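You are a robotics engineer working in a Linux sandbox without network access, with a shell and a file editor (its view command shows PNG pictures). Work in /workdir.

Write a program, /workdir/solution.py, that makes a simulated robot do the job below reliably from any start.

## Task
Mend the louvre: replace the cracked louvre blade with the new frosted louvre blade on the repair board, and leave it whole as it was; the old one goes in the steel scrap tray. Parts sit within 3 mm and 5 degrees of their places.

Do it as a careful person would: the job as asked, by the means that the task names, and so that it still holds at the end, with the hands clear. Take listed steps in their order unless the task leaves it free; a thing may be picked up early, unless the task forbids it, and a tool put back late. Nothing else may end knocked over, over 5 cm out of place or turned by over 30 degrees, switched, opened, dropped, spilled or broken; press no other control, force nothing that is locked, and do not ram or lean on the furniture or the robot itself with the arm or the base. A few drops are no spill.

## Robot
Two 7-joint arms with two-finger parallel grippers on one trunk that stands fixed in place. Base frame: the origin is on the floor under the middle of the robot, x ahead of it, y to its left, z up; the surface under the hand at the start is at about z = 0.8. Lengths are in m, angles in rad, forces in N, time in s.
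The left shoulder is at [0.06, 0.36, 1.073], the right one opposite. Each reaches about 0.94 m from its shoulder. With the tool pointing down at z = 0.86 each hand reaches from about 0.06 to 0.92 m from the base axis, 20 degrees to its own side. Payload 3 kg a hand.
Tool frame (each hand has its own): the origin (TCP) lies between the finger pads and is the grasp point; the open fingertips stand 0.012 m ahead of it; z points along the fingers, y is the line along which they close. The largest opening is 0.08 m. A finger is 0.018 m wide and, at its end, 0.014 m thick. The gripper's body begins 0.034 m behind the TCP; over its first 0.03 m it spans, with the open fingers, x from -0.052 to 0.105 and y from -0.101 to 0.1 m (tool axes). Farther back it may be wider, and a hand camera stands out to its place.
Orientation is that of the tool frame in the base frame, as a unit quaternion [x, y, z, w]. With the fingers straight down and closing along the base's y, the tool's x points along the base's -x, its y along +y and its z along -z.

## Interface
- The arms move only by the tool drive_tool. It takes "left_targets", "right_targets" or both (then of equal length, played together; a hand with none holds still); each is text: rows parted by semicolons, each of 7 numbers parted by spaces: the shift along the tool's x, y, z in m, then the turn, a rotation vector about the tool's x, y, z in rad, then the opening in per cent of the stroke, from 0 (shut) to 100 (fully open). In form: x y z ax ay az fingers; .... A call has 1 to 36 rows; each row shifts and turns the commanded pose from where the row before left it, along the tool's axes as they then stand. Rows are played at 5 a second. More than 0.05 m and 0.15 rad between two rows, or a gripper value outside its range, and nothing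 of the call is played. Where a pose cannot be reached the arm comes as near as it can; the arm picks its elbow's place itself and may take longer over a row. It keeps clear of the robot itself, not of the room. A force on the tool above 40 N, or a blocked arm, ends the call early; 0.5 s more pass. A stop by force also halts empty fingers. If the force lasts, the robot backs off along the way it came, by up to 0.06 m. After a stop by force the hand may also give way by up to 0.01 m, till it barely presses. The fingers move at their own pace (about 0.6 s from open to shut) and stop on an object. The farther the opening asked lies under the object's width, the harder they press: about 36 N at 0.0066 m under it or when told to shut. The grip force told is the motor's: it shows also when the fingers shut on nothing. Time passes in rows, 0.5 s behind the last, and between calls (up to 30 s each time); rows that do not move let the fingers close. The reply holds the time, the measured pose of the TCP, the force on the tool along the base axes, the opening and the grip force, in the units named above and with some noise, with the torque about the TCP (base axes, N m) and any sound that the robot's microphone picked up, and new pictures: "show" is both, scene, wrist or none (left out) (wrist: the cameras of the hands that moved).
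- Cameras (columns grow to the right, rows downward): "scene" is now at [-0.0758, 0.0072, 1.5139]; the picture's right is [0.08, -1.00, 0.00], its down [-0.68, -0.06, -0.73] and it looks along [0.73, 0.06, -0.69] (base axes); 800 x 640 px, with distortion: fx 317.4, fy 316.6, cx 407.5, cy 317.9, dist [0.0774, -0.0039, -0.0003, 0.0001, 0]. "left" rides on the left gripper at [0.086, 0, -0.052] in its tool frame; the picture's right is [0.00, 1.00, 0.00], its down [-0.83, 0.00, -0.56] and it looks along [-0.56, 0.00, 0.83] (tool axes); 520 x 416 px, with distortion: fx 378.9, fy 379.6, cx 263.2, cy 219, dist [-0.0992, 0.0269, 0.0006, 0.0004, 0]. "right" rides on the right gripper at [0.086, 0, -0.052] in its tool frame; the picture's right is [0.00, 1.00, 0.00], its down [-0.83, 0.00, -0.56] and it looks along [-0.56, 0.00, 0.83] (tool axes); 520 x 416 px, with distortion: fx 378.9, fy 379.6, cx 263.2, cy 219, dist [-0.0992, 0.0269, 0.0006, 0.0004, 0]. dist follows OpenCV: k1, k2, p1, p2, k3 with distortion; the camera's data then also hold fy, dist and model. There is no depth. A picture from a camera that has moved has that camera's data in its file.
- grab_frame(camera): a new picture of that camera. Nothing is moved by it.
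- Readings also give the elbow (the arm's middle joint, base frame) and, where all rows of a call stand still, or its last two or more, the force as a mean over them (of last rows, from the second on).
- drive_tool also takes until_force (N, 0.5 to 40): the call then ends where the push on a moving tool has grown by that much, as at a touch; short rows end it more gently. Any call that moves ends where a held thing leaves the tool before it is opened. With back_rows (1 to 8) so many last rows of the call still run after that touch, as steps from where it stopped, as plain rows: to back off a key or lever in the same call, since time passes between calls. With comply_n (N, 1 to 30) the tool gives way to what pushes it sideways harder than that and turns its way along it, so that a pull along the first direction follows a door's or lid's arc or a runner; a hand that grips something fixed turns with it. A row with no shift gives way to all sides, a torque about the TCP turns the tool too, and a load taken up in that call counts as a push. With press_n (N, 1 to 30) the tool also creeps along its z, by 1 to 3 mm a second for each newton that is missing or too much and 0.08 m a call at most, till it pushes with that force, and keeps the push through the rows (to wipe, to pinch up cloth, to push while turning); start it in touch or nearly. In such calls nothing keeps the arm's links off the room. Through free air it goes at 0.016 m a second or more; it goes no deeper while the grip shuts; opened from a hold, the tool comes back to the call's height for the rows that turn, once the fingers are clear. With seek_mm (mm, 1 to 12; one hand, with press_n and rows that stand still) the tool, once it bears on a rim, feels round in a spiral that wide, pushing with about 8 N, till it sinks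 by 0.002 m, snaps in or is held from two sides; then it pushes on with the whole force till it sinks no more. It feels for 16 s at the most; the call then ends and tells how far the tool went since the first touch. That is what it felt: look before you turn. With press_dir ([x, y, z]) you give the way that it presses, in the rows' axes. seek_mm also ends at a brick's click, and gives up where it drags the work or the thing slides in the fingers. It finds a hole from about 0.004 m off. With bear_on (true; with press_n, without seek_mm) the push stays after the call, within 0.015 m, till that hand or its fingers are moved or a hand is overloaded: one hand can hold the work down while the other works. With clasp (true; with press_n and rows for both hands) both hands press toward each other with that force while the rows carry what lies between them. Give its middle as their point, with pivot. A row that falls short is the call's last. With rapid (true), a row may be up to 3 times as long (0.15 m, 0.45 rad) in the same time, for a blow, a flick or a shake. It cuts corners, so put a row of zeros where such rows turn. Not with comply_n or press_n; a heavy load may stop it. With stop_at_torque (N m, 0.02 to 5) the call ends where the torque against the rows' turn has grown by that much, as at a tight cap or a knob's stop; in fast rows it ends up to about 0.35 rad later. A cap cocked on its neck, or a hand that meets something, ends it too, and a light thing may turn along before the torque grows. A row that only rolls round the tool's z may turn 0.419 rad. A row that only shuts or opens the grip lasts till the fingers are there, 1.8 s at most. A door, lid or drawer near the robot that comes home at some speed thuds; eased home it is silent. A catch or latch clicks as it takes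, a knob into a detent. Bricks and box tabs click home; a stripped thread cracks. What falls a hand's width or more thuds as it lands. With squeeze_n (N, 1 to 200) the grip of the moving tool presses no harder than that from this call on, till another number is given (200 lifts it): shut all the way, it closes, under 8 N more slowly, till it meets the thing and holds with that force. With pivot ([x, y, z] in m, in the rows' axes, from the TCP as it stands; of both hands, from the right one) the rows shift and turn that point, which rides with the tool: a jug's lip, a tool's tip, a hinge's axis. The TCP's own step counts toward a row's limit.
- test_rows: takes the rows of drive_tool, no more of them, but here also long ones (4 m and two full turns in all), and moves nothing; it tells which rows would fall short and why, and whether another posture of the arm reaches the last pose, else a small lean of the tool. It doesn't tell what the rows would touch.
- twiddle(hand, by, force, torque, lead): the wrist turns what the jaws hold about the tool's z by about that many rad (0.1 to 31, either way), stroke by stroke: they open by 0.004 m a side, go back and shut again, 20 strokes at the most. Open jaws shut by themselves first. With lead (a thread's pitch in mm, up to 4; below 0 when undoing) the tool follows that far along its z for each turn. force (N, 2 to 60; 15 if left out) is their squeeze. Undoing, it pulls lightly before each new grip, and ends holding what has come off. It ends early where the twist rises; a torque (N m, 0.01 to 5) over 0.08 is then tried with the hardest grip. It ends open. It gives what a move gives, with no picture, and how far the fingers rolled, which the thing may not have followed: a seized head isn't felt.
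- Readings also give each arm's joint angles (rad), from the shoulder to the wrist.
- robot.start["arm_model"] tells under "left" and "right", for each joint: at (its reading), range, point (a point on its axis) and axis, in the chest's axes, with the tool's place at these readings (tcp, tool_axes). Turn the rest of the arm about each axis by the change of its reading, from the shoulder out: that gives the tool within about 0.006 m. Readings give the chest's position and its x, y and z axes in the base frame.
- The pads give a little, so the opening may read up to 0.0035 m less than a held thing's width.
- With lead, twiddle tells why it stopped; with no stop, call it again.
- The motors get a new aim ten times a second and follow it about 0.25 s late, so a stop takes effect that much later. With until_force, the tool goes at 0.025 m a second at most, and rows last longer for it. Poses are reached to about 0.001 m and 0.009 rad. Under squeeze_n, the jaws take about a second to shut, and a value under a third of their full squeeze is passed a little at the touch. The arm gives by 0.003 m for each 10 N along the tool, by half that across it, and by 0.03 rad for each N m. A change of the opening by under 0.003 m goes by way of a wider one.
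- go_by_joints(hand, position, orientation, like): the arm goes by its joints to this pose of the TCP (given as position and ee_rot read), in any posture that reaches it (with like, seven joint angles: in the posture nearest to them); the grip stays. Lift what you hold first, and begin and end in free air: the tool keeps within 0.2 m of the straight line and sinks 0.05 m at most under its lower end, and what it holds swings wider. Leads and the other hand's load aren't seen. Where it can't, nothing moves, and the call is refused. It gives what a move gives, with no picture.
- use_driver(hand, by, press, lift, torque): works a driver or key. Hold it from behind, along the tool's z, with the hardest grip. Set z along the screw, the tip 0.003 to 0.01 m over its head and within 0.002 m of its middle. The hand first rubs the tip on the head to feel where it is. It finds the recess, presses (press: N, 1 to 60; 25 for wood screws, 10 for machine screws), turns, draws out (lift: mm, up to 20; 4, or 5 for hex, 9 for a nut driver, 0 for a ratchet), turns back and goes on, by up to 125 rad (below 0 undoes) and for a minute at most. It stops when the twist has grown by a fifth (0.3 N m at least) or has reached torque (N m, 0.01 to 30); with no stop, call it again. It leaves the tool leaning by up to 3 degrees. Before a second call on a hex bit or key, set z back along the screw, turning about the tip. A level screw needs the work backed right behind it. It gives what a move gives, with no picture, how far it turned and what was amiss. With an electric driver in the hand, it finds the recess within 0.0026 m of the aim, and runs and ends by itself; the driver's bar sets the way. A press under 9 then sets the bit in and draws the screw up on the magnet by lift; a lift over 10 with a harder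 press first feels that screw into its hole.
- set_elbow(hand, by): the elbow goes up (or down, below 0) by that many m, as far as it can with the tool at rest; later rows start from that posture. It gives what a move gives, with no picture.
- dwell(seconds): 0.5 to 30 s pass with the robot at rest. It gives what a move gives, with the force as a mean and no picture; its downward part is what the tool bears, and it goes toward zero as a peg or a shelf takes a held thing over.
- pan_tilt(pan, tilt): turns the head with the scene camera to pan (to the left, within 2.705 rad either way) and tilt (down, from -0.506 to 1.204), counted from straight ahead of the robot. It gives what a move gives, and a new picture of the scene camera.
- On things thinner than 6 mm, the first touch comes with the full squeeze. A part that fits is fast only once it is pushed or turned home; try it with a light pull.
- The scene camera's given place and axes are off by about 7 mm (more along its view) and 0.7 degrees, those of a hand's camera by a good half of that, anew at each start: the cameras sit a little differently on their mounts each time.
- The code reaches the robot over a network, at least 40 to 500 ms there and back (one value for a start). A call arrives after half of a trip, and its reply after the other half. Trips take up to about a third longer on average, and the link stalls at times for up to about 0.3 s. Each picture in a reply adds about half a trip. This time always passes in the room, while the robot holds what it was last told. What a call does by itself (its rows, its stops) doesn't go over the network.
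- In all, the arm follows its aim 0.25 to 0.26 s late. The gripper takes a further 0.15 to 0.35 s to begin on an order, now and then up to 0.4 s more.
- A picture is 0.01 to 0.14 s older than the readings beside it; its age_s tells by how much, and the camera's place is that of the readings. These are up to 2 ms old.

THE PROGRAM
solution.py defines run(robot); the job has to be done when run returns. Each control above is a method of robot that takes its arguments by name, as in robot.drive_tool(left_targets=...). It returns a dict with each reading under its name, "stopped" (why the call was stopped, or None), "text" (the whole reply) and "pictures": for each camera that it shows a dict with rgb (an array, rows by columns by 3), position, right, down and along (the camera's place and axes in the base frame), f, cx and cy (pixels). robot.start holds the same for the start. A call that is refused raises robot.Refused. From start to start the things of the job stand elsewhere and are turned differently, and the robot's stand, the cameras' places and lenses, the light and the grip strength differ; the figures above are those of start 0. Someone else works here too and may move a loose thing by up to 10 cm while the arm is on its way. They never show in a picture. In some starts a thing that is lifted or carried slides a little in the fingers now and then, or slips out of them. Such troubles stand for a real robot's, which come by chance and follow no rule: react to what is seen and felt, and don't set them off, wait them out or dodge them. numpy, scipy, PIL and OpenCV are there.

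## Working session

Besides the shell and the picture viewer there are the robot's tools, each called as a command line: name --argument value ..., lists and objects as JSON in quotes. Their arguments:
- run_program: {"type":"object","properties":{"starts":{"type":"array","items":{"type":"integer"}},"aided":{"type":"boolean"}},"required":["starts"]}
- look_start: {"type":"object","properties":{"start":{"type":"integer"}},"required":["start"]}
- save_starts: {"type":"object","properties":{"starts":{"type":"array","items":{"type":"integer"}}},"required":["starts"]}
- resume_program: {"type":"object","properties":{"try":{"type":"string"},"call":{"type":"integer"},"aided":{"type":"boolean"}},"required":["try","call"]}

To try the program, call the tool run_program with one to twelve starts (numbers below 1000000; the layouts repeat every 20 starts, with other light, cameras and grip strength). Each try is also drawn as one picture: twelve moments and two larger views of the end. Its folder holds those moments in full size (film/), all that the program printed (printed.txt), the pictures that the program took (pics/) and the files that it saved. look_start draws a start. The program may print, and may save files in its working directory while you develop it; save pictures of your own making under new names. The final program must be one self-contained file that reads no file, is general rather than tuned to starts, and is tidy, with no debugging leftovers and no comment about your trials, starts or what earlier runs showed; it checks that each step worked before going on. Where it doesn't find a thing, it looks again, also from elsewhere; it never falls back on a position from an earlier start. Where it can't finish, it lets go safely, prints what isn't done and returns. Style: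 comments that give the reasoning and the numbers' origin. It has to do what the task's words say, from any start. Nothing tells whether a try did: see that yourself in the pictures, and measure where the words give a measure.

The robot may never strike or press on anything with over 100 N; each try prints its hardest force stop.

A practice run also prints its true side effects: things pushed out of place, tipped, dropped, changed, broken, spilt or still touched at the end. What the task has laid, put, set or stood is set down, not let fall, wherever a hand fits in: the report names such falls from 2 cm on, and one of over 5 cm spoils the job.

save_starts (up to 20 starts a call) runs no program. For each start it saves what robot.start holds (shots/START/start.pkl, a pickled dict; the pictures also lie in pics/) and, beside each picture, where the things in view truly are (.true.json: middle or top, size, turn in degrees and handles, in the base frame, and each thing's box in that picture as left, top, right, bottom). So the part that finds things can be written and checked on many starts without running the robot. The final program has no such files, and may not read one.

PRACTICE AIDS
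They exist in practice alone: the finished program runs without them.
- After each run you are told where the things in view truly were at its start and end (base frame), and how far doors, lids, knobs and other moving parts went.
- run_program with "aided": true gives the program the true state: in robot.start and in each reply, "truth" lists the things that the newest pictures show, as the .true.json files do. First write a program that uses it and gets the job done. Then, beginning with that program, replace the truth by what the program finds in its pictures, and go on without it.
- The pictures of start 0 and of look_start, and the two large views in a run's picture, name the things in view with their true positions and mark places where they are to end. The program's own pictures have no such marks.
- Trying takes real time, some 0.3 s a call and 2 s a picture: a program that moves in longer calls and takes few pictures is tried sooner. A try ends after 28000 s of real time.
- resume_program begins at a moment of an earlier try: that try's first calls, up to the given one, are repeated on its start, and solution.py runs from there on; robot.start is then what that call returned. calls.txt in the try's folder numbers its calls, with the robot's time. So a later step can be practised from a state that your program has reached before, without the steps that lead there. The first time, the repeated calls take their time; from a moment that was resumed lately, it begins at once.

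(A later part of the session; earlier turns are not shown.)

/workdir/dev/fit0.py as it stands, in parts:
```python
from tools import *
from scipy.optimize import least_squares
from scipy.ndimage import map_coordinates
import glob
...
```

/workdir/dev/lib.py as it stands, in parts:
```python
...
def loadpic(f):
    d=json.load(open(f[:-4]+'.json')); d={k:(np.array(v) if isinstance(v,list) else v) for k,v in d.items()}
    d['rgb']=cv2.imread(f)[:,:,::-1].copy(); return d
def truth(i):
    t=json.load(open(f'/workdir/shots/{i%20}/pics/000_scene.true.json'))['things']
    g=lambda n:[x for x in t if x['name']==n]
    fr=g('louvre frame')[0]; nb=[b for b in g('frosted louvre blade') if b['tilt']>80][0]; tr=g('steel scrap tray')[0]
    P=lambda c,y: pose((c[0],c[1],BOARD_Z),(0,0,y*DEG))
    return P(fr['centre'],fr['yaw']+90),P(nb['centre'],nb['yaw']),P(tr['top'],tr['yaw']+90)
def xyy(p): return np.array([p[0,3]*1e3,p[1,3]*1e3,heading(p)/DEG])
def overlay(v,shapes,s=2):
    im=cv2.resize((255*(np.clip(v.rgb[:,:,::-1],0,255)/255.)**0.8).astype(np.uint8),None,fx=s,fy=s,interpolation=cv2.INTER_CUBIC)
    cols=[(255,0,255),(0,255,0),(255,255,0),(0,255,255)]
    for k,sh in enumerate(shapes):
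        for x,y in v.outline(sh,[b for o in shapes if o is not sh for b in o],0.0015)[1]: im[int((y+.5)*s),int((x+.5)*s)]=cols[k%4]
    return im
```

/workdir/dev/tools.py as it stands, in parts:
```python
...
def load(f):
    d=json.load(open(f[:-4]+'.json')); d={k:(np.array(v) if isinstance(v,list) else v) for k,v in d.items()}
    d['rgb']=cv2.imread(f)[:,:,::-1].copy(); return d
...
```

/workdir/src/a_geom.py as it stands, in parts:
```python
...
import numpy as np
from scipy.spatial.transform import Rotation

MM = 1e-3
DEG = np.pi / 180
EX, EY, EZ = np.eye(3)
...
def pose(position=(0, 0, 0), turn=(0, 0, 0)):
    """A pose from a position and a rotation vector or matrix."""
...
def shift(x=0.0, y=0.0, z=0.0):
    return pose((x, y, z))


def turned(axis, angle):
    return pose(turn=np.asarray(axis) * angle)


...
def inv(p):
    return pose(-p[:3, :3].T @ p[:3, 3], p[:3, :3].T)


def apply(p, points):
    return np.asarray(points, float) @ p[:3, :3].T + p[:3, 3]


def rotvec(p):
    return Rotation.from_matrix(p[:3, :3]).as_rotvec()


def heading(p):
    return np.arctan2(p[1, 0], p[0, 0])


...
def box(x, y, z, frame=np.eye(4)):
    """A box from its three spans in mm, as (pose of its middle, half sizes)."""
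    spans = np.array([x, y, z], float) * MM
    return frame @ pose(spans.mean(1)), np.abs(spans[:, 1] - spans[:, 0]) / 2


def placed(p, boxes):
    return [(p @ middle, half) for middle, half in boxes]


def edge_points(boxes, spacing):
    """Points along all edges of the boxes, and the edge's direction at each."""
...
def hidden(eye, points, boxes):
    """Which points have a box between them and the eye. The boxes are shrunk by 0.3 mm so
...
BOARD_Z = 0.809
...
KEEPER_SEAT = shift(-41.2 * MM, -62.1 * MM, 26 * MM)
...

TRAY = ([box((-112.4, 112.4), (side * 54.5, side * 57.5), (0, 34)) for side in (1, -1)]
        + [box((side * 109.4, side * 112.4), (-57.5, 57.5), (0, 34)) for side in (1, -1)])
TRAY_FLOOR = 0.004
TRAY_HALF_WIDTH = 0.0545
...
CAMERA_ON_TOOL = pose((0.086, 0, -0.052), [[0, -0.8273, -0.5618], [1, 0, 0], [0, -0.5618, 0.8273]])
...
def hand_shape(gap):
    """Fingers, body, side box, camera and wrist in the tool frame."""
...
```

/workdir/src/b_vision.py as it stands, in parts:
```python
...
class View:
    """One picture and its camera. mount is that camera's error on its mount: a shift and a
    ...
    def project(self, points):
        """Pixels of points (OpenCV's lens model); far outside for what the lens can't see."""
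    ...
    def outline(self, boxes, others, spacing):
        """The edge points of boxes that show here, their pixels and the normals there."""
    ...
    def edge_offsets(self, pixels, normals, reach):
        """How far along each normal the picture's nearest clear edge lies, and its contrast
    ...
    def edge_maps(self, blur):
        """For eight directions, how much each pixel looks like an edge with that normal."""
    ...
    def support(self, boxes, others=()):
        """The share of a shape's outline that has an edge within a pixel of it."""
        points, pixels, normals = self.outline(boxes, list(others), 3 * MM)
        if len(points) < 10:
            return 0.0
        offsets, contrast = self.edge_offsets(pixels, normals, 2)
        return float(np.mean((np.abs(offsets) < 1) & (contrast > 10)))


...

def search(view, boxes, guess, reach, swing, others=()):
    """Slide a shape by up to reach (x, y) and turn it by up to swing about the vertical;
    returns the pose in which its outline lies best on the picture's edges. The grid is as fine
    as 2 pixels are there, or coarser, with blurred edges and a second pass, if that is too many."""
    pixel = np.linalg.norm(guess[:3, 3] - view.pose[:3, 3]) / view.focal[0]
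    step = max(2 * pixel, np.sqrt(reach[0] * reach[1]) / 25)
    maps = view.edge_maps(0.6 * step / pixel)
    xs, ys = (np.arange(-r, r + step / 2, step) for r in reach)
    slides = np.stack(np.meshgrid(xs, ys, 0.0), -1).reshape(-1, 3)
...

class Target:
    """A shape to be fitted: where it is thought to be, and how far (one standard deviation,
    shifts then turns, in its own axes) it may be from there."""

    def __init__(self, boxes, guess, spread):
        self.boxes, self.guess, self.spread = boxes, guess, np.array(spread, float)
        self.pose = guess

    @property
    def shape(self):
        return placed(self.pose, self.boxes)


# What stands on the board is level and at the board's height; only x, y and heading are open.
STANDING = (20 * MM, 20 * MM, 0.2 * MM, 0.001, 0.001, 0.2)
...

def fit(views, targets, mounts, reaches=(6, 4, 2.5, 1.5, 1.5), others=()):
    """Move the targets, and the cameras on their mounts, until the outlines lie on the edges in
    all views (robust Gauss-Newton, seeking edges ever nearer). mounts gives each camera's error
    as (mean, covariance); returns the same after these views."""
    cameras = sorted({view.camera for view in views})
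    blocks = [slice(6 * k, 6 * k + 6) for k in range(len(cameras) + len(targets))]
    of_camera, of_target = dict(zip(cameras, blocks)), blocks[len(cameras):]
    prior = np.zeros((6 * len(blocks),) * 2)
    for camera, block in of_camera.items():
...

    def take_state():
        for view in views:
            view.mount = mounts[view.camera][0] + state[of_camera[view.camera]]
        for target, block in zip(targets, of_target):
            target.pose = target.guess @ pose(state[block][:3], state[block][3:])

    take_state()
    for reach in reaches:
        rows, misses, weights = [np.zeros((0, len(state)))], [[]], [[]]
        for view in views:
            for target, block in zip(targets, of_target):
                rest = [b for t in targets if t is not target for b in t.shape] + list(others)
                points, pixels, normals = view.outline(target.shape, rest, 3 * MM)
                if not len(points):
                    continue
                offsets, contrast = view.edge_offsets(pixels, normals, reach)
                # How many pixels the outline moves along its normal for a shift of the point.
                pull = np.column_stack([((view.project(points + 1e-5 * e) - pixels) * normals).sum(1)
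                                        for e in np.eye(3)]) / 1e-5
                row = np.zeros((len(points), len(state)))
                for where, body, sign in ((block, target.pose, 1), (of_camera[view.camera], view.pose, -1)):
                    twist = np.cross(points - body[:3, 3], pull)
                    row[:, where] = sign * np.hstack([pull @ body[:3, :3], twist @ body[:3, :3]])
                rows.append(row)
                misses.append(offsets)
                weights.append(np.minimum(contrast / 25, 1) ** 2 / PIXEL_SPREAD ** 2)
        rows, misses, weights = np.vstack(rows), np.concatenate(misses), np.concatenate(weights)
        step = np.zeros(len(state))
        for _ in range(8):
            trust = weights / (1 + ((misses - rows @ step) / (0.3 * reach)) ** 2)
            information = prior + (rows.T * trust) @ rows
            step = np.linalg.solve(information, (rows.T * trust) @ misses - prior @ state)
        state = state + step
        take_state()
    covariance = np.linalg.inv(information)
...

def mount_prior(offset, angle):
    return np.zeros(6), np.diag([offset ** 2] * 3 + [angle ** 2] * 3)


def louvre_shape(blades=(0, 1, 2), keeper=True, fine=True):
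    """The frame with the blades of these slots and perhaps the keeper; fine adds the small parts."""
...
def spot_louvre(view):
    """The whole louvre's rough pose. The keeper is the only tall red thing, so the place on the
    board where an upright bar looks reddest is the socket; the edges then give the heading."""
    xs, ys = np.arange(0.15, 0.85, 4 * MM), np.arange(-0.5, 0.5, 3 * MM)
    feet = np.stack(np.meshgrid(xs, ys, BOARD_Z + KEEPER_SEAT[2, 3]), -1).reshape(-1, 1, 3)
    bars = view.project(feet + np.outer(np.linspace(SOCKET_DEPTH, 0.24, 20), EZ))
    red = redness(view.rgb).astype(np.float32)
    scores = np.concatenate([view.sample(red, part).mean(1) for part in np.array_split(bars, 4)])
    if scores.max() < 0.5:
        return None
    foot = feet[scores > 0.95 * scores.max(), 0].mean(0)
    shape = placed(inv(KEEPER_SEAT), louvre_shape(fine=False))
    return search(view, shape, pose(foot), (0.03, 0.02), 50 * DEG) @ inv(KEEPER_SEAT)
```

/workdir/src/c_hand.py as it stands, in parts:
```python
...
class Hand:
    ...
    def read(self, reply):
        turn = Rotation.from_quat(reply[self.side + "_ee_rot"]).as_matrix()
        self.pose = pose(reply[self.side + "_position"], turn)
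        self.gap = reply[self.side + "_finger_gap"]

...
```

View /workdir/v/m.png

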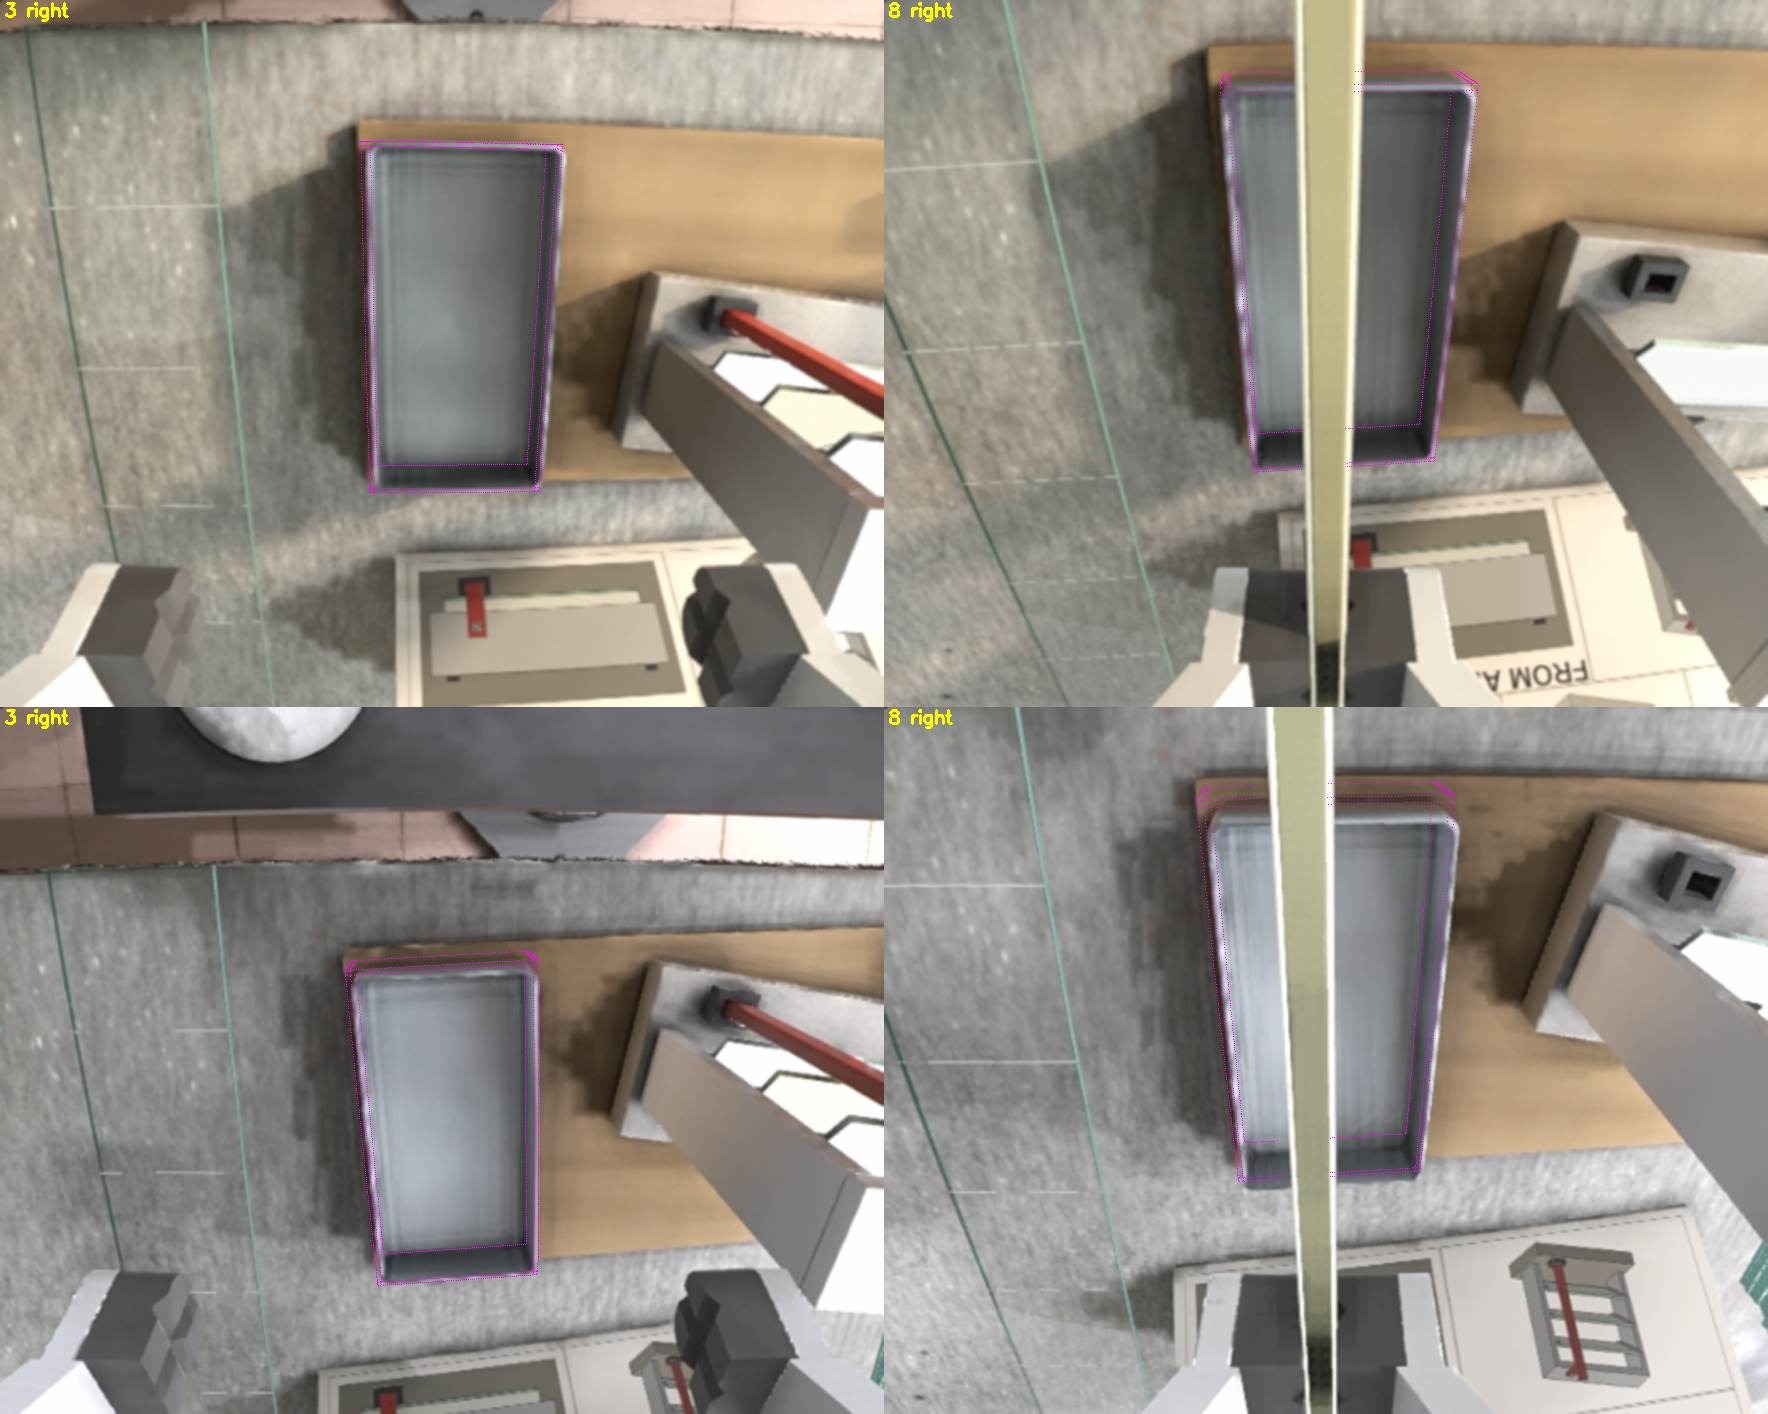

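```bash
cd /workdir; python3 - <<'E'
p='src/b_vision.py'; s=open(p).read()
a=s.index('def search('); b=s.index('class Target:')
s=s[:a]+'''def search(view, boxes, guess, reach, swing, others=(), keep=4):
    """Try a shape on a grid of poses: slid by up to reach along the axes of guess, and turned by
    up to swing about its z. Returns the few poses where its outline lies best on the picture's
    edges. The grid is 2 pixels fine, or coarser with blurred edges and a second pass."""
    middle = apply(guess, np.mean([m[:3, 3] for m, _ in boxes], 0))
    pixel = np.linalg.norm(middle - view.pose[:3, 3]) / view.focal[0]
    step = 2 * pixel
    while np.prod(2 * np.round(np.divide(reach, step)) + 1) > 2500:
        step *= 1.1
    maps = view.edge_maps(0.6 * step / pixel)
    ticks = [np.arange(-round(r / step), round(r / step) + 1) * step for r in reach]
    slides = np.stack(np.meshgrid(*ticks), -1).reshape(-1, 3)
    # A turn of step / 0.1 m moves the ends of these parts by about one step.
    angles = np.linspace(-swing, swing, 2 * round(swing * 0.1 / step) + 3)
    scores = []
    for angle in angles:
        shape = placed(guess @ turned(EZ, angle), boxes)
        points, directions = edge_points(shape, 12 * MM)
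        shown = ~hidden(view.pose[:3, 3], points, shape + list(others) + view.in_the_way)
        points, directions = points[shown], directions[shown]
        along = view.project(points + directions * MM) - view.project(points)
        bins = np.round(np.arctan2(along[:, 0], -along[:, 1]) * 8 / np.pi).astype(int) % 8
        pixels = np.round(view.project(points + (slides @ guess[:3, :3].T)[:, None])).astype(int)
        inside = ((pixels >= 0) & (pixels < view.size)).all(-1)
        pixels[~inside] = 0
        scores.append((maps[bins, pixels[..., 1], pixels[..., 0]] * inside).sum(1) / max(1, len(points)))
    scores, found = np.array(scores), []
    for _ in range(keep):
        turn, slide = np.unravel_index(scores.argmax(), scores.shape)
        best = guess @ pose(slides[slide], angles[turn] * EZ)
        if step > 3 * pixel:
            best = search(view, boxes, best, np.minimum(reach, 1.5 * step), 15 * step, others, 1)[0]
        found.append(best)
        scores[max(0, turn - 2):turn + 3, np.abs(slides - slides[slide]).max(1) < 2.5 * step] = -1
    return found


'''+s[b:]
a=s.index('    take_state()\n    for reach in reaches:'); b=s.index('                offsets, contrast = view.edge_offsets(pixels, normals, reach)')
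s=s[:a]+'''    take_state()
    outlines = []
    for target, block in zip(targets, of_target):
        rest = [b for t in targets if t is not target for b in t.shape] + list(others)
        for view in views:
            points, _, normals = view.outline(target.shape, rest, 3 * MM)
            if len(points):
                outlines.append((view, target, block, apply(inv(target.pose), points), normals))
    if not outlines:
        return mounts
    for reach in reaches:
        rows, misses, weights = [], [], []
        for view, target, block, local, normals in outlines:
            points = apply(target.pose, local)
            pixels = view.project(points)
'''+''.join(l[4:] if l.startswith('                ') else l for l in s[b:s.index('        rows, misses, weights = np.vstack(rows)')].splitlines(True))+s[s.index('        rows, misses, weights = np.vstack(rows)'):]
s=s.replace('''def mount_prior(''','''def find(view, target, mounts, reach, swing, others=()):
    """Fit a target from where it is and from the best places of a search round there, since a fit
    only finds edges a few pixels away. It is left where most of its outline is borne out;
    returns that share."""
    tries = []
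    for start in [target.pose, *search(view, target.boxes, target.pose, reach, swing, others)]:
        trial = Target(target.boxes, start, target.spread)
        fit([view], [trial], mounts, others=others)
        tries.append((view.support(trial.shape, others), trial.pose))
    support, target.pose = max(tries, key=lambda t: t[0])
    return support


def hand_eye(views, places):
    """The louvre's pose and both hand cameras' errors on their mounts that best explain where
    each view by itself puts the louvre (places)."""
    corners = np.array([(0, y, z) for y in (-0.1, 0.1) for z in (0, 0.24)] + [(-0.06, 0, 0.1)])

    def unpack(x):
        return pose((x[0], x[1], BOARD_Z), x[2] * EZ), {"left": x[3:9], "right": x[9:]}

    def misses(x):
        louvre, errors = unpack(x)
        out = [x[3:] / np.tile(HAND_MOUNT, 2)]
        for view, place in zip(views, places):
            error = errors[view.camera]
            expected = apply(inv(view.told @ pose(error[:3], error[3:])) @ louvre, corners)
            out.append((expected - apply(inv(view.pose) @ place, corners)).ravel() / (0.5 * MM))
        return np.concatenate(out)

    return unpack(least_squares(misses, np.r_[places[0][:2, 3], heading(places[0]), np.zeros(12)]).x)


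def mount_prior(''')
s=s.replace('''# What stands on the board''','''# A hand camera is said to sit about 4 mm and 0.4 degrees off its given place.
HAND_MOUNT = np.repeat([4 * MM, 0.4 * DEG], 3)
# What stands on the board''')
s=s.replace("return search(view, shape, pose(foot), (0.03, 0.02), 50 * DEG) @ inv(KEEPER_SEAT)","return search(view, shape, pose(foot), (0.03, 0.02, 0), 50 * DEG, keep=1)[0] @ inv(KEEPER_SEAT)")
s=s.replace("def fit(views, targets, mounts, reaches=(6, 4, 2.5, 1.5, 1.5)","def fit(views, targets, mounts, reaches=(4, 3, 2, 1.5, 1.5)")
open(p,'w').write(s)
p='src/a_geom.py'; s=open(p).read()
s=s.replace("from scipy.spatial","from scipy.optimize import least_squares\nfrom scipy.spatial")
s=s.replace('''TRAY = ([box((-112.4, 112.4), (side * 54.5, side * 57.5), (0, 34)) for side in (1, -1)]
        + [box((side * 109.4, side * 112.4), (-57.5, 57.5), (0, 34)) for side in (1, -1)])''','''TRAY = ([box((-112.4, 112.4), (side * 54.5, side * 57.5), (0, 34)) for side in (1, -1)]
        + [box((side * 109.4, side * 112.4), (-57.5, 57.5), (0, 34)) for side in (1, -1)]
        + [box((-109.4, 109.4), (-54.5, 54.5), (0, 4))])''')
open(p,'w').write(s)
E
cat >> dev/lib.py <<'E'
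def runpics(run):
    d='/workdir/runs/%03d_start%s'%(int(run.split('/')[0]),run.split('/')[1])
    fs=sorted(glob.glob(d+'/pics/*.png'))[2:]
    return d,fs,pickle.load(open(d+'/log.pkl','rb'))
def runview(fs,n,mount=None,way=None):
    cam=fs[n].split('_')[-1][:-4]
    v=View(cam,loadpic(fs[n]),np.zeros(6) if mount is None else mount)
    v.in_the_way=list(way) if way is not None else placed(v.told@inv(CAMERA_ON_TOOL),hand_shape(0.08)[:4]) if cam!='scene' else []
    return v
def six(p): return np.r_[p[:3,3]*1e3,rotvec(p)*1e3].round(1)
E
cat > dev/t7.py <<'E'
from lib import *
for run in sys.argv[1:]:
    d,fs,(log,fits)=runpics(run); fr,rk,tr=truth(int(run.split('/')[1]))
    sc=View('scene',loadpic(fs[0]),np.zeros(6)); g=spot_louvre(sc); g0=g
    tight={c:mount_prior(0.2*MM,0.0007) for c in('left','right')}
    views=[runview(fs,n) for n in(1,2,4,5)]; places=[]; sups=[]; t0=time.time()
    for k,v in enumerate(views):
        T=Target(louvre_shape(),g,(20*MM,20*MM,6*MM,.01,.01,.2))
        sups.append(find(v,T,tight,(0.025,0.025,0.008) if k==0 else (.012,.012,.008),5*DEG if k==0 else 2*DEG)); places.append(T.pose); g=pose((*T.pose[:2,3],BOARD_Z),(0,0,heading(T.pose)))
    t1=time.time()
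    lou,err=hand_eye(views,places)
    T=Target(louvre_shape(),lou,STANDING)
    m=fit(views,[T],{c:(err[c],np.diag(HAND_MOUNT**2)) for c in err},(2.5,1.5,1.5))
    print(run,'scene',xyy(g0)-xyy(fr),'single',np.round(sups,2),'ls',xyy(lou)-xyy(fr),'joint',xyy(T.pose)-xyy(fr),round(T.pose[2,3]*1e3,2),np.round([v.support(T.shape) for v in views],2),'%.1f %.1f'%(t1-t0,time.time()-t1))
    print('    ',{c:m[c][0]*1e3 for c in m})
    v=runview(fs,3,m['right'][0]); t0=time.time()
    T2=Target(TRAY,pose(lou[:3,3]+(0,-.24,0)),STANDING); su=find(v,T2,{c:(m[c][0],tight[c][1]) for c in m},(.12,.12,0),25*DEG,T.shape)
    print('     tray',xyy(T2.pose)-xyy(tr),round(su,2),'%.1f'%(time.time()-t0))
E
cd dev; export OMP_NUM_THREADS=1 OPENBLAS_NUM_THREADS=1; python3 t7.py 8/0 8/10 8/14 8/15
```

```text
8/0 scene [8.91 8.95 1.12] single [0.77 0.78 0.82 0.82] ls [ 0.06  0.37 -0.52] joint [ 0.08  0.37 -0.53] 808.74 [0.78 0.77 0.79 0.82] 16.1 0.5
     {'left': array([ 1.28,  0.43, -2.6 ,  4.37, -2.47, -8.67]), 'right': array([ 0.26,  0.54,  0.05,  1.09,  9.12, -0.59])}
     tray [-0.02  0.82 -0.11] 0.65 2.8
8/10 scene [ 7.05 -9.29 -0.52] single [0.87 0.8  0.82 0.82] ls [-0.22  0.26 -0.17] joint [-0.18  0.22 -0.27] 809.03 [0.88 0.8  0.74 0.79] 14.6 0.5
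     {'left': array([ 0.54,  0.43, -2.95, -2.93,  1.56,  1.78]), 'right': array([ 3.46,  0.22, -1.32, -5.42, -5.72,  4.95])}
     tray [3.47 1.83 0.46] 0.69 4.0
8/14 scene [-3.23 -9.87  1.32] single [0.84 0.78 0.85 0.85] ls [-0.91  0.23 -0.31] joint [-0.62  0.5  -0.6 ] 808.46 [0.83 0.77 0.71 0.83] 14.1 0.7
     {'left': array([ 3.16, -0.72, -6.44, -5.64, -5.13,  4.04]), 'right': array([ 4.65, -0.87,  1.14,  3.34, -0.66, -3.18])}
     tray [ 6.41 -0.82 -0.04] 0.47 3.2
8/15 scene [-2.4  -3.86 -0.1 ] single [0.77 0.72 0.75 0.78] ls [-0.08  0.98 -0.39] joint [-0.07  1.21 -0.72] 809.21 [0.79 0.72 0.71 0.75] 17.1 0.7
     {'left': array([ -2.42,  -5.29,  -0.23, -14.69,  -2.34,   4.42]), 'right': array([1.51, 1.06, 5.44, 9.67, 0.59, 0.32])}
     tray [-52.06  -0.22   1.74] 0.54 3.5
```

```bash
cd /workdir/dev; cat > t8.py <<'E'
from lib import *
ims=[]
for run in sys.argv[1:]:
    d,fs,(log,fits)=runpics(run); fr,rk,tr=truth(int(run.split('/')[1]))
    v=runview(fs,3); lou=placed(fr,louvre_shape())
    m={'right':(np.zeros(6),np.diag(HAND_MOUNT**2))}
    for p in search(v,TRAY,pose(fr[:3,3]+(0,-.24,0)),(.12,.12,0),25*DEG,lou)+[tr]:
        T=Target(TRAY,p,STANDING); fit([v],[T],m,others=lou); print(run,xyy(p)-xyy(tr),xyy(T.pose)-xyy(tr),round(v.support(T.shape,lou),2)); 
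        if p is not tr: v.mount=np.zeros(6)
    ims.append(overlay(v,[T.shape],2)[100:700,200:840])
cv2.imwrite('../v/m.png',np.hstack(ims))
E
python3 t8.py 8/10 8/14 8/15
```

```text
8/10 [-5.25 -0.55  0.5 ] [-7.36  1.18  0.81] 0.64
8/10 [-22.35  -0.68   0.5 ] [-20.46  -0.51   0.9 ] 0.58
8/10 [ 0.21 -0.78  0.5 ] [ 2.43  0.13 -0.43] 0.59
8/10 [-5.36 -0.63 -2.77] [-3.15 -0.73 -2.58] 0.53
8/10 [0. 0. 0.] [ 2.51  0.75 -0.28] 0.53
8/14 [ 2.21 -6.09 -0.95] [-0.57 -6.03 -1.23] 0.47
8/14 [-17.09  -8.37  -0.95] [-17.46  -6.62  -0.45] 0.47
8/14 [22.1  -3.74 -0.95] [19.02 -5.09 -0.42] 0.52
8/14 [34.41 -3.71 -0.95] [30.68 -1.44 -0.71] 0.48
8/14 [0. 0. 0.] [ 1.74 -2.29 -0.45] 0.56
8/15 [ 3.91 -1.8   0.56] [3.83 1.33 0.06] 0.6
8/15 [-18.23  -4.03   0.56] [-20.59  -2.17   0.09] 0.39
8/15 [28.3  -4.34  0.56] [31.1   1.21  0.17] 0.55
8/15 [-50.49  -1.89   0.94] [-51.23  -0.28   1.69] 0.56
8/15 [0. 0. 0.] [-2.37  1.41  0.02] 0.67
```

View /workdir/v/m.png

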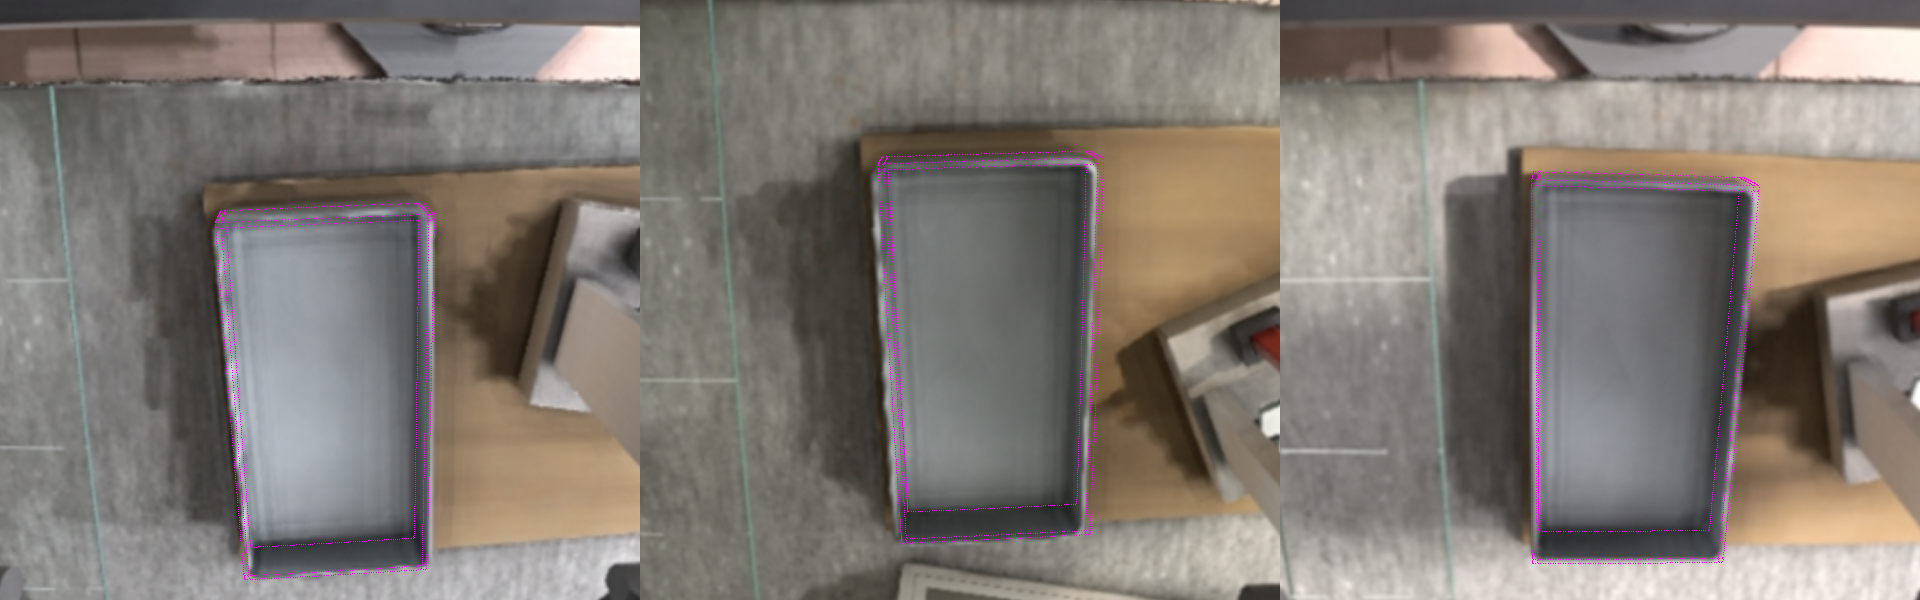

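```bash
cd /workdir; python3 - <<'E'
p='src/b_vision.py'; s=open(p).read()
s=s.replace('''        """The share of a shape's outline that has an edge within a pixel of it."""''','''        """The share of a shape's outline that has an edge within a pixel of it. It is the
        geometric mean over two crossing directions, so that long sides alone can't earn it."""''')
s=s.replace('''        return float(np.mean((np.abs(offsets) < 1) & (contrast > 10)))''','''        met = normals[(np.abs(offsets) < 1) & (contrast > 10)]
        return float(np.sqrt(max(0, np.linalg.det(met.T @ met)) / (np.linalg.det(normals.T @ normals) + 1e-9)))''')
open(p,'w').write(s)
p='dev/t7.py'; s=open(p).read()
s=s.replace("    T=Target(louvre_shape(),lou,STANDING)\n","""    T=Target(louvre_shape(),lou,STANDING)
    for v,pl in zip(views,places): print('      ',v.camera,six(inv(inv(v.told@pose(err[v.camera][:3],err[v.camera][3:]))@lou@shift(z=.12))@inv(v.pose)@pl@shift(z=.12)))
""")
open(p,'w').write(s)
E
cd dev; export OMP_NUM_THREADS=1 OPENBLAS_NUM_THREADS=1; python3 t7.py 8/0 8/10 8/14 8/15; cat ../runs/008_start14/pics/012_left.json
```

```text
       right [ 0.2 -0.1 -0.1 -0.1  0.6  0.5]
       right [-0.1 -0.2 -0.1 -0.   0.4 -0.1]
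       left [ 0.3  0.1 -0.3  0.3 -1.1 -0.8]
       left [-0.3  0.2  0.1  0.6  0.9  0.4]
8/0 scene [8.91 8.95 1.12] single [0.77 0.76 0.82 0.82] ls [ 0.06  0.37 -0.52] joint [ 0.08  0.37 -0.53] 808.74 [0.78 0.75 0.79 0.82] 15.9 0.5
     {'left': array([ 1.28,  0.43, -2.6 ,  4.37, -2.47, -8.67]), 'right': array([ 0.26,  0.54,  0.05,  1.09,  9.12, -0.59])}
     tray [-0.02  0.82 -0.11] 0.66 3.0
       right [0.1 0.1 0.2 0.1 0.5 0.1]
       right [ 0.2 -0.1 -0.  -0.7 -0.9 -1.1]
       left [ 0.   0.  -0.3 -0.4 -1.7  1.3]
       left [-0.3  0.   0.2  0.6  0.4 -0.2]
8/10 scene [ 7.05 -9.29 -0.52] single [0.88 0.78 0.82 0.82] ls [-0.22  0.26 -0.17] joint [-0.18  0.22 -0.27] 809.03 [0.88 0.79 0.74 0.78] 14.1 0.6
     {'left': array([ 0.54,  0.43, -2.95, -2.93,  1.56,  1.78]), 'right': array([ 3.46,  0.22, -1.32, -5.42, -5.72,  4.95])}
     tray [3.47 1.83 0.46] 0.61 4.2
       right [ 0.5 -0.   0.1  0.6  2.5  1.9]
       right [ 0.1 -0.5 -0.  -0.3 -0.7 -1.3]
       left [ 0.1  0.4 -0.5 -1.5 -2.8 -0.2]
       left [-0.7  0.1 -0.2  1.4  1.  -0.4]
8/14 scene [-3.23 -9.87  1.32] single [0.85 0.77 0.85 0.87] ls [-0.91  0.24 -0.3 ] joint [-0.62  0.5  -0.6 ] 808.46 [0.83 0.76 0.71 0.85] 14.3 0.5
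     {'left': array([ 3.16, -0.72, -6.44, -5.64, -5.12,  4.04]), 'right': array([ 4.65, -0.87,  1.14,  3.35, -0.66, -3.19])}
     tray [-0.56 -2.28 -1.09] 0.46 2.8
       right [ 0.2  0.3  0.1 -0.7  2.1 -0.1]
       right [ 0.3 -0.2  0.3  0.8 -1.2  0.3]
       left [-0.2  0.2 -0.2 -0.9 -1.1  0.6]
       left [-0.2 -0.3 -0.   0.4 -0.1 -0.8]
8/15 scene [-2.4  -3.86 -0.1 ] single [0.77 0.72 0.75 0.79] ls [-0.08  0.96 -0.4 ] joint [-0.07  1.21 -0.72] 809.21 [0.79 0.71 0.71 0.75] 17.4 0.7
     {'left': array([ -2.42,  -5.29,  -0.23, -14.68,  -2.34,   4.42]), 'right': array([1.51, 1.06, 5.44, 9.68, 0.58, 0.33])}
     tray [-52.07  -0.22   1.74] 0.55 3.8cat: ../runs/008_start14/pics/012_left.json: No such file or directory
```

```bash
cd /workdir && wc -l src/*.py dev/*.py && cat src/a_geom.py
```

```text
  184 src/a_geom.py
  286 src/b_vision.py
  104 src/c_hand.py
  254 src/d_job.py
   16 src/z_run.py
   55 dev/base.py
   56 dev/debug.py
   76 dev/dry.py
    0 dev/dry_patch.py
   26 dev/e1.py
   30 dev/e2.py
   28 dev/e3.py
   36 dev/e4.py
   86 dev/fit0.py
   49 dev/kin.py
   30 dev/lib.py
    9 dev/mont.py
   21 dev/show.py
   43 dev/t1.py
   30 dev/t2.py
   42 dev/t3.py
    8 dev/t4.py
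   13 dev/t5.py
   20 dev/t6.py
   19 dev/t7.py
   11 dev/t8.py
   28 dev/tools.py
 1560 total
import cv2
import numpy as np
from scipy.optimize import least_squares
from scipy.spatial.transform import Rotation

MM = 1e-3
DEG = np.pi / 180
EX, EY, EZ = np.eye(3)


class Failed(Exception):
    """A step that could not be done; the text says which."""


class Slipped(Failed):
    """A part has left the fingers."""


# ---------------------------------------------------------------- poses (4 x 4 matrices)

def pose(position=(0, 0, 0), turn=(0, 0, 0)):
    """A pose from a position and a rotation vector or matrix."""
    out = np.eye(4)
    turn = np.asarray(turn, float)
    out[:3, :3] = turn if turn.ndim == 2 else Rotation.from_rotvec(turn).as_matrix()
    out[:3, 3] = position
    return out


def shift(x=0.0, y=0.0, z=0.0):
    return pose((x, y, z))


def turned(axis, angle):
    return pose(turn=np.asarray(axis) * angle)


def tool_axes(along, closing):
    """A tool orientation from the fingers' direction and their closing line."""
    return pose(turn=np.column_stack([np.cross(closing, along), closing, along]))


def inv(p):
    return pose(-p[:3, :3].T @ p[:3, 3], p[:3, :3].T)


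def apply(p, points):
    return np.asarray(points, float) @ p[:3, :3].T + p[:3, 3]


def rotvec(p):
    return Rotation.from_matrix(p[:3, :3]).as_rotvec()


def heading(p):
    return np.arctan2(p[1, 0], p[0, 0])


def difference(a, b):
    """Distance and angle between two poses."""
    d = inv(a) @ b
    return np.linalg.norm(d[:3, 3]), np.linalg.norm(rotvec(d))


def between(a, b, share):
    """The pose that share of the way from a to b: straight line, even turn."""
    turn = a @ pose(turn=share * rotvec(inv(a) @ b))
    return pose(a[:3, 3] + share * (b[:3, 3] - a[:3, 3]), turn[:3, :3])


def unit(v):
    return v / np.linalg.norm(v, axis=-1, keepdims=True)


# ---------------------------------------------------------------- shapes (lists of boxes)

def box(x, y, z, frame=np.eye(4)):
    """A box from its three spans in mm, as (pose of its middle, half sizes)."""
    spans = np.array([x, y, z], float) * MM
    return frame @ pose(spans.mean(1)), np.abs(spans[:, 1] - spans[:, 0]) / 2


def placed(p, boxes):
    return [(p @ middle, half) for middle, half in boxes]


def edge_points(boxes, spacing):
    """Points along all edges of the boxes, and the edge's direction at each."""
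    points, directions = [], []
    for middle, half in boxes:
        for axis in range(3):
            count = int(round(2 * half[axis] / spacing))
            for signs in ((1, 1), (1, -1), (-1, 1), (-1, -1)) if count else ():
                local = np.empty((count, 3))
                local[:, axis] = (np.arange(count) + 0.5) * 2 / count - 1
                local[:, [(axis + 1) % 3, (axis + 2) % 3]] = signs
                points.append(apply(middle, local * half))
                directions.append(np.tile(middle[:3, axis], (count, 1)))
    return np.vstack(points), np.vstack(directions)


def hidden(eye, points, boxes):
    """Which points have a box between them and the eye. The boxes are shrunk by 0.3 mm so
    that an edge is not hidden by the box it belongs to."""
    out = np.zeros(len(points), bool)
    for middle, half in boxes:
        start = (eye - middle[:3, 3]) @ middle[:3, :3]
        ray = (points - eye) @ middle[:3, :3] + 1e-12
        half = np.maximum(half - 0.3 * MM, 1e-6)
        a, b = (-half - start) / ray, (half - start) / ray
        enter, leave = np.minimum(a, b).max(1), np.maximum(a, b).min(1)
        out |= (enter < leave) & (enter < 1) & (leave > 0)
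    return out


def clearance(some, others):
    """Least distance between two shapes, below zero where they overlap. Two boxes come
    nearest at an edge of one of them, so points on the edges are enough."""
    least = np.inf
    for first, second in ((some, others), (others, some)):
        points = edge_points(first, 4 * MM)[0]
        for middle, half in second:
            over = np.abs(apply(inv(middle), points)) - half
            distance = np.linalg.norm(np.maximum(over, 0), axis=1) + np.minimum(over.max(1), 0)
            least = min(least, distance.min())
    return least


# The parts' sizes were measured from close pictures taken from many sides. Things that stand
# on the repair board have their origin on it, with x away from the robot and y to its left.
BENCH_Z = 0.800
BOARD_Z = 0.809

# A blade: x across its width (the way it slides in), y along its length, z its normal.
BLADE = [box((-40, 40), (-90, 90), (-2.5, 2.5))]
BLADE_HALF_WIDTH = 0.040
SLOPE = 35 * DEG
SEATS = [shift(z=height * MM) @ turned(EY, SLOPE) for height in (65, 121, 177)]

# The keeper bar: origin in the middle of its foot, x toward the tab that hooks over the pin.
# Its edges are rounded, so the outline that shows is 0.4 mm inside its 10 x 16 mm section.
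KEEPER = [box((-4.6, 4.6), (-7.5, 7.5), (0, 240.3)), box((4.6, 45), (-7.5, 7.5), (211.4, 216.2))]
KEEPER_SEAT = shift(-41.2 * MM, -62.1 * MM, 26 * MM)
SOCKET_DEPTH = 0.011

FRAME = [box((-59.7, 59.7), (-112, 112), (0, 24.6)),
         box((-19.6, 33.8), (92, 103.5), (24.6, 225)),
         box((-19.6, 33.8), (-92, -103.5), (24.6, 225)),
         box((-19.6, 33.8), (-103.5, 103.5), (225, 236.6)),
         box((-11.4, 11.4), (-14.7, 14.7), (-1.4, 11), KEEPER_SEAT)]
SOCKET_MOUTH = [box((-5.8, 5.8), (-8.5, 8.5), (10.9, 11.1), KEEPER_SEAT)]
# Each slot is a pair of rails on either jamb, 6.7 mm apart; the lower rail reaches 9 mm
# farther out than the upper one.
RAILS = [box(reach, (side * 81.5, side * 91.5), height, seat)
         for seat in SEATS for side in (1, -1)
         for reach, height in (((-20, 43), (-5.3, -2.8)), ((-11, 43), (4, 6.5)))]

# The rack holds the new blade on edge in a slot that is open at both ends.
RACK = [box((-74.5, 74.5), (side * 3.4, side * 25.7), (0, 27.6)) for side in (1, -1)]
RACK_BLOCK = [box((-112, -78), (-83, -43), (0, 29.6))]
RACK_SEAT = shift(z=48 * MM) @ tool_axes(EY, -EX)

TRAY = ([box((-112.4, 112.4), (side * 54.5, side * 57.5), (0, 34)) for side in (1, -1)]
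        + [box((side * 109.4, side * 112.4), (-57.5, 57.5), (0, 34)) for side in (1, -1)]
        + [box((-109.4, 109.4), (-54.5, 54.5), (0, 4))])
TRAY_FLOOR = 0.004
TRAY_HALF_WIDTH = 0.0545

FINGERTIP = 0.012
STROKE = 0.080
CAMERA_ON_TOOL = pose((0.086, 0, -0.052), [[0, -0.8273, -0.5618], [1, 0, 0], [0, -0.5618, 0.8273]])
DOWN = tool_axes(-EZ, EY)


def hand_shape(gap):
    """Fingers, body, side box, camera and wrist in the tool frame."""
    half = gap / 2 / MM
    fingers = [box((-10, 10), (side * half, side * (half + thick)), span)
               for side in (1, -1) for thick, span in ((15, (-7, 12)), (27, (-34, -7)))]
    return fingers + [box((-21, 21), (-102, 102), (-105, -34)),
                      box((-53, -21), (-30, 30), (-85, -44)),
                      box((21, 105), (-15, 15), (-100, -58)),
                      box((-46, 46), (-46, 46), (-260, -95)),
                      box((20, 85), (20, 85), (-150, -105))]
```

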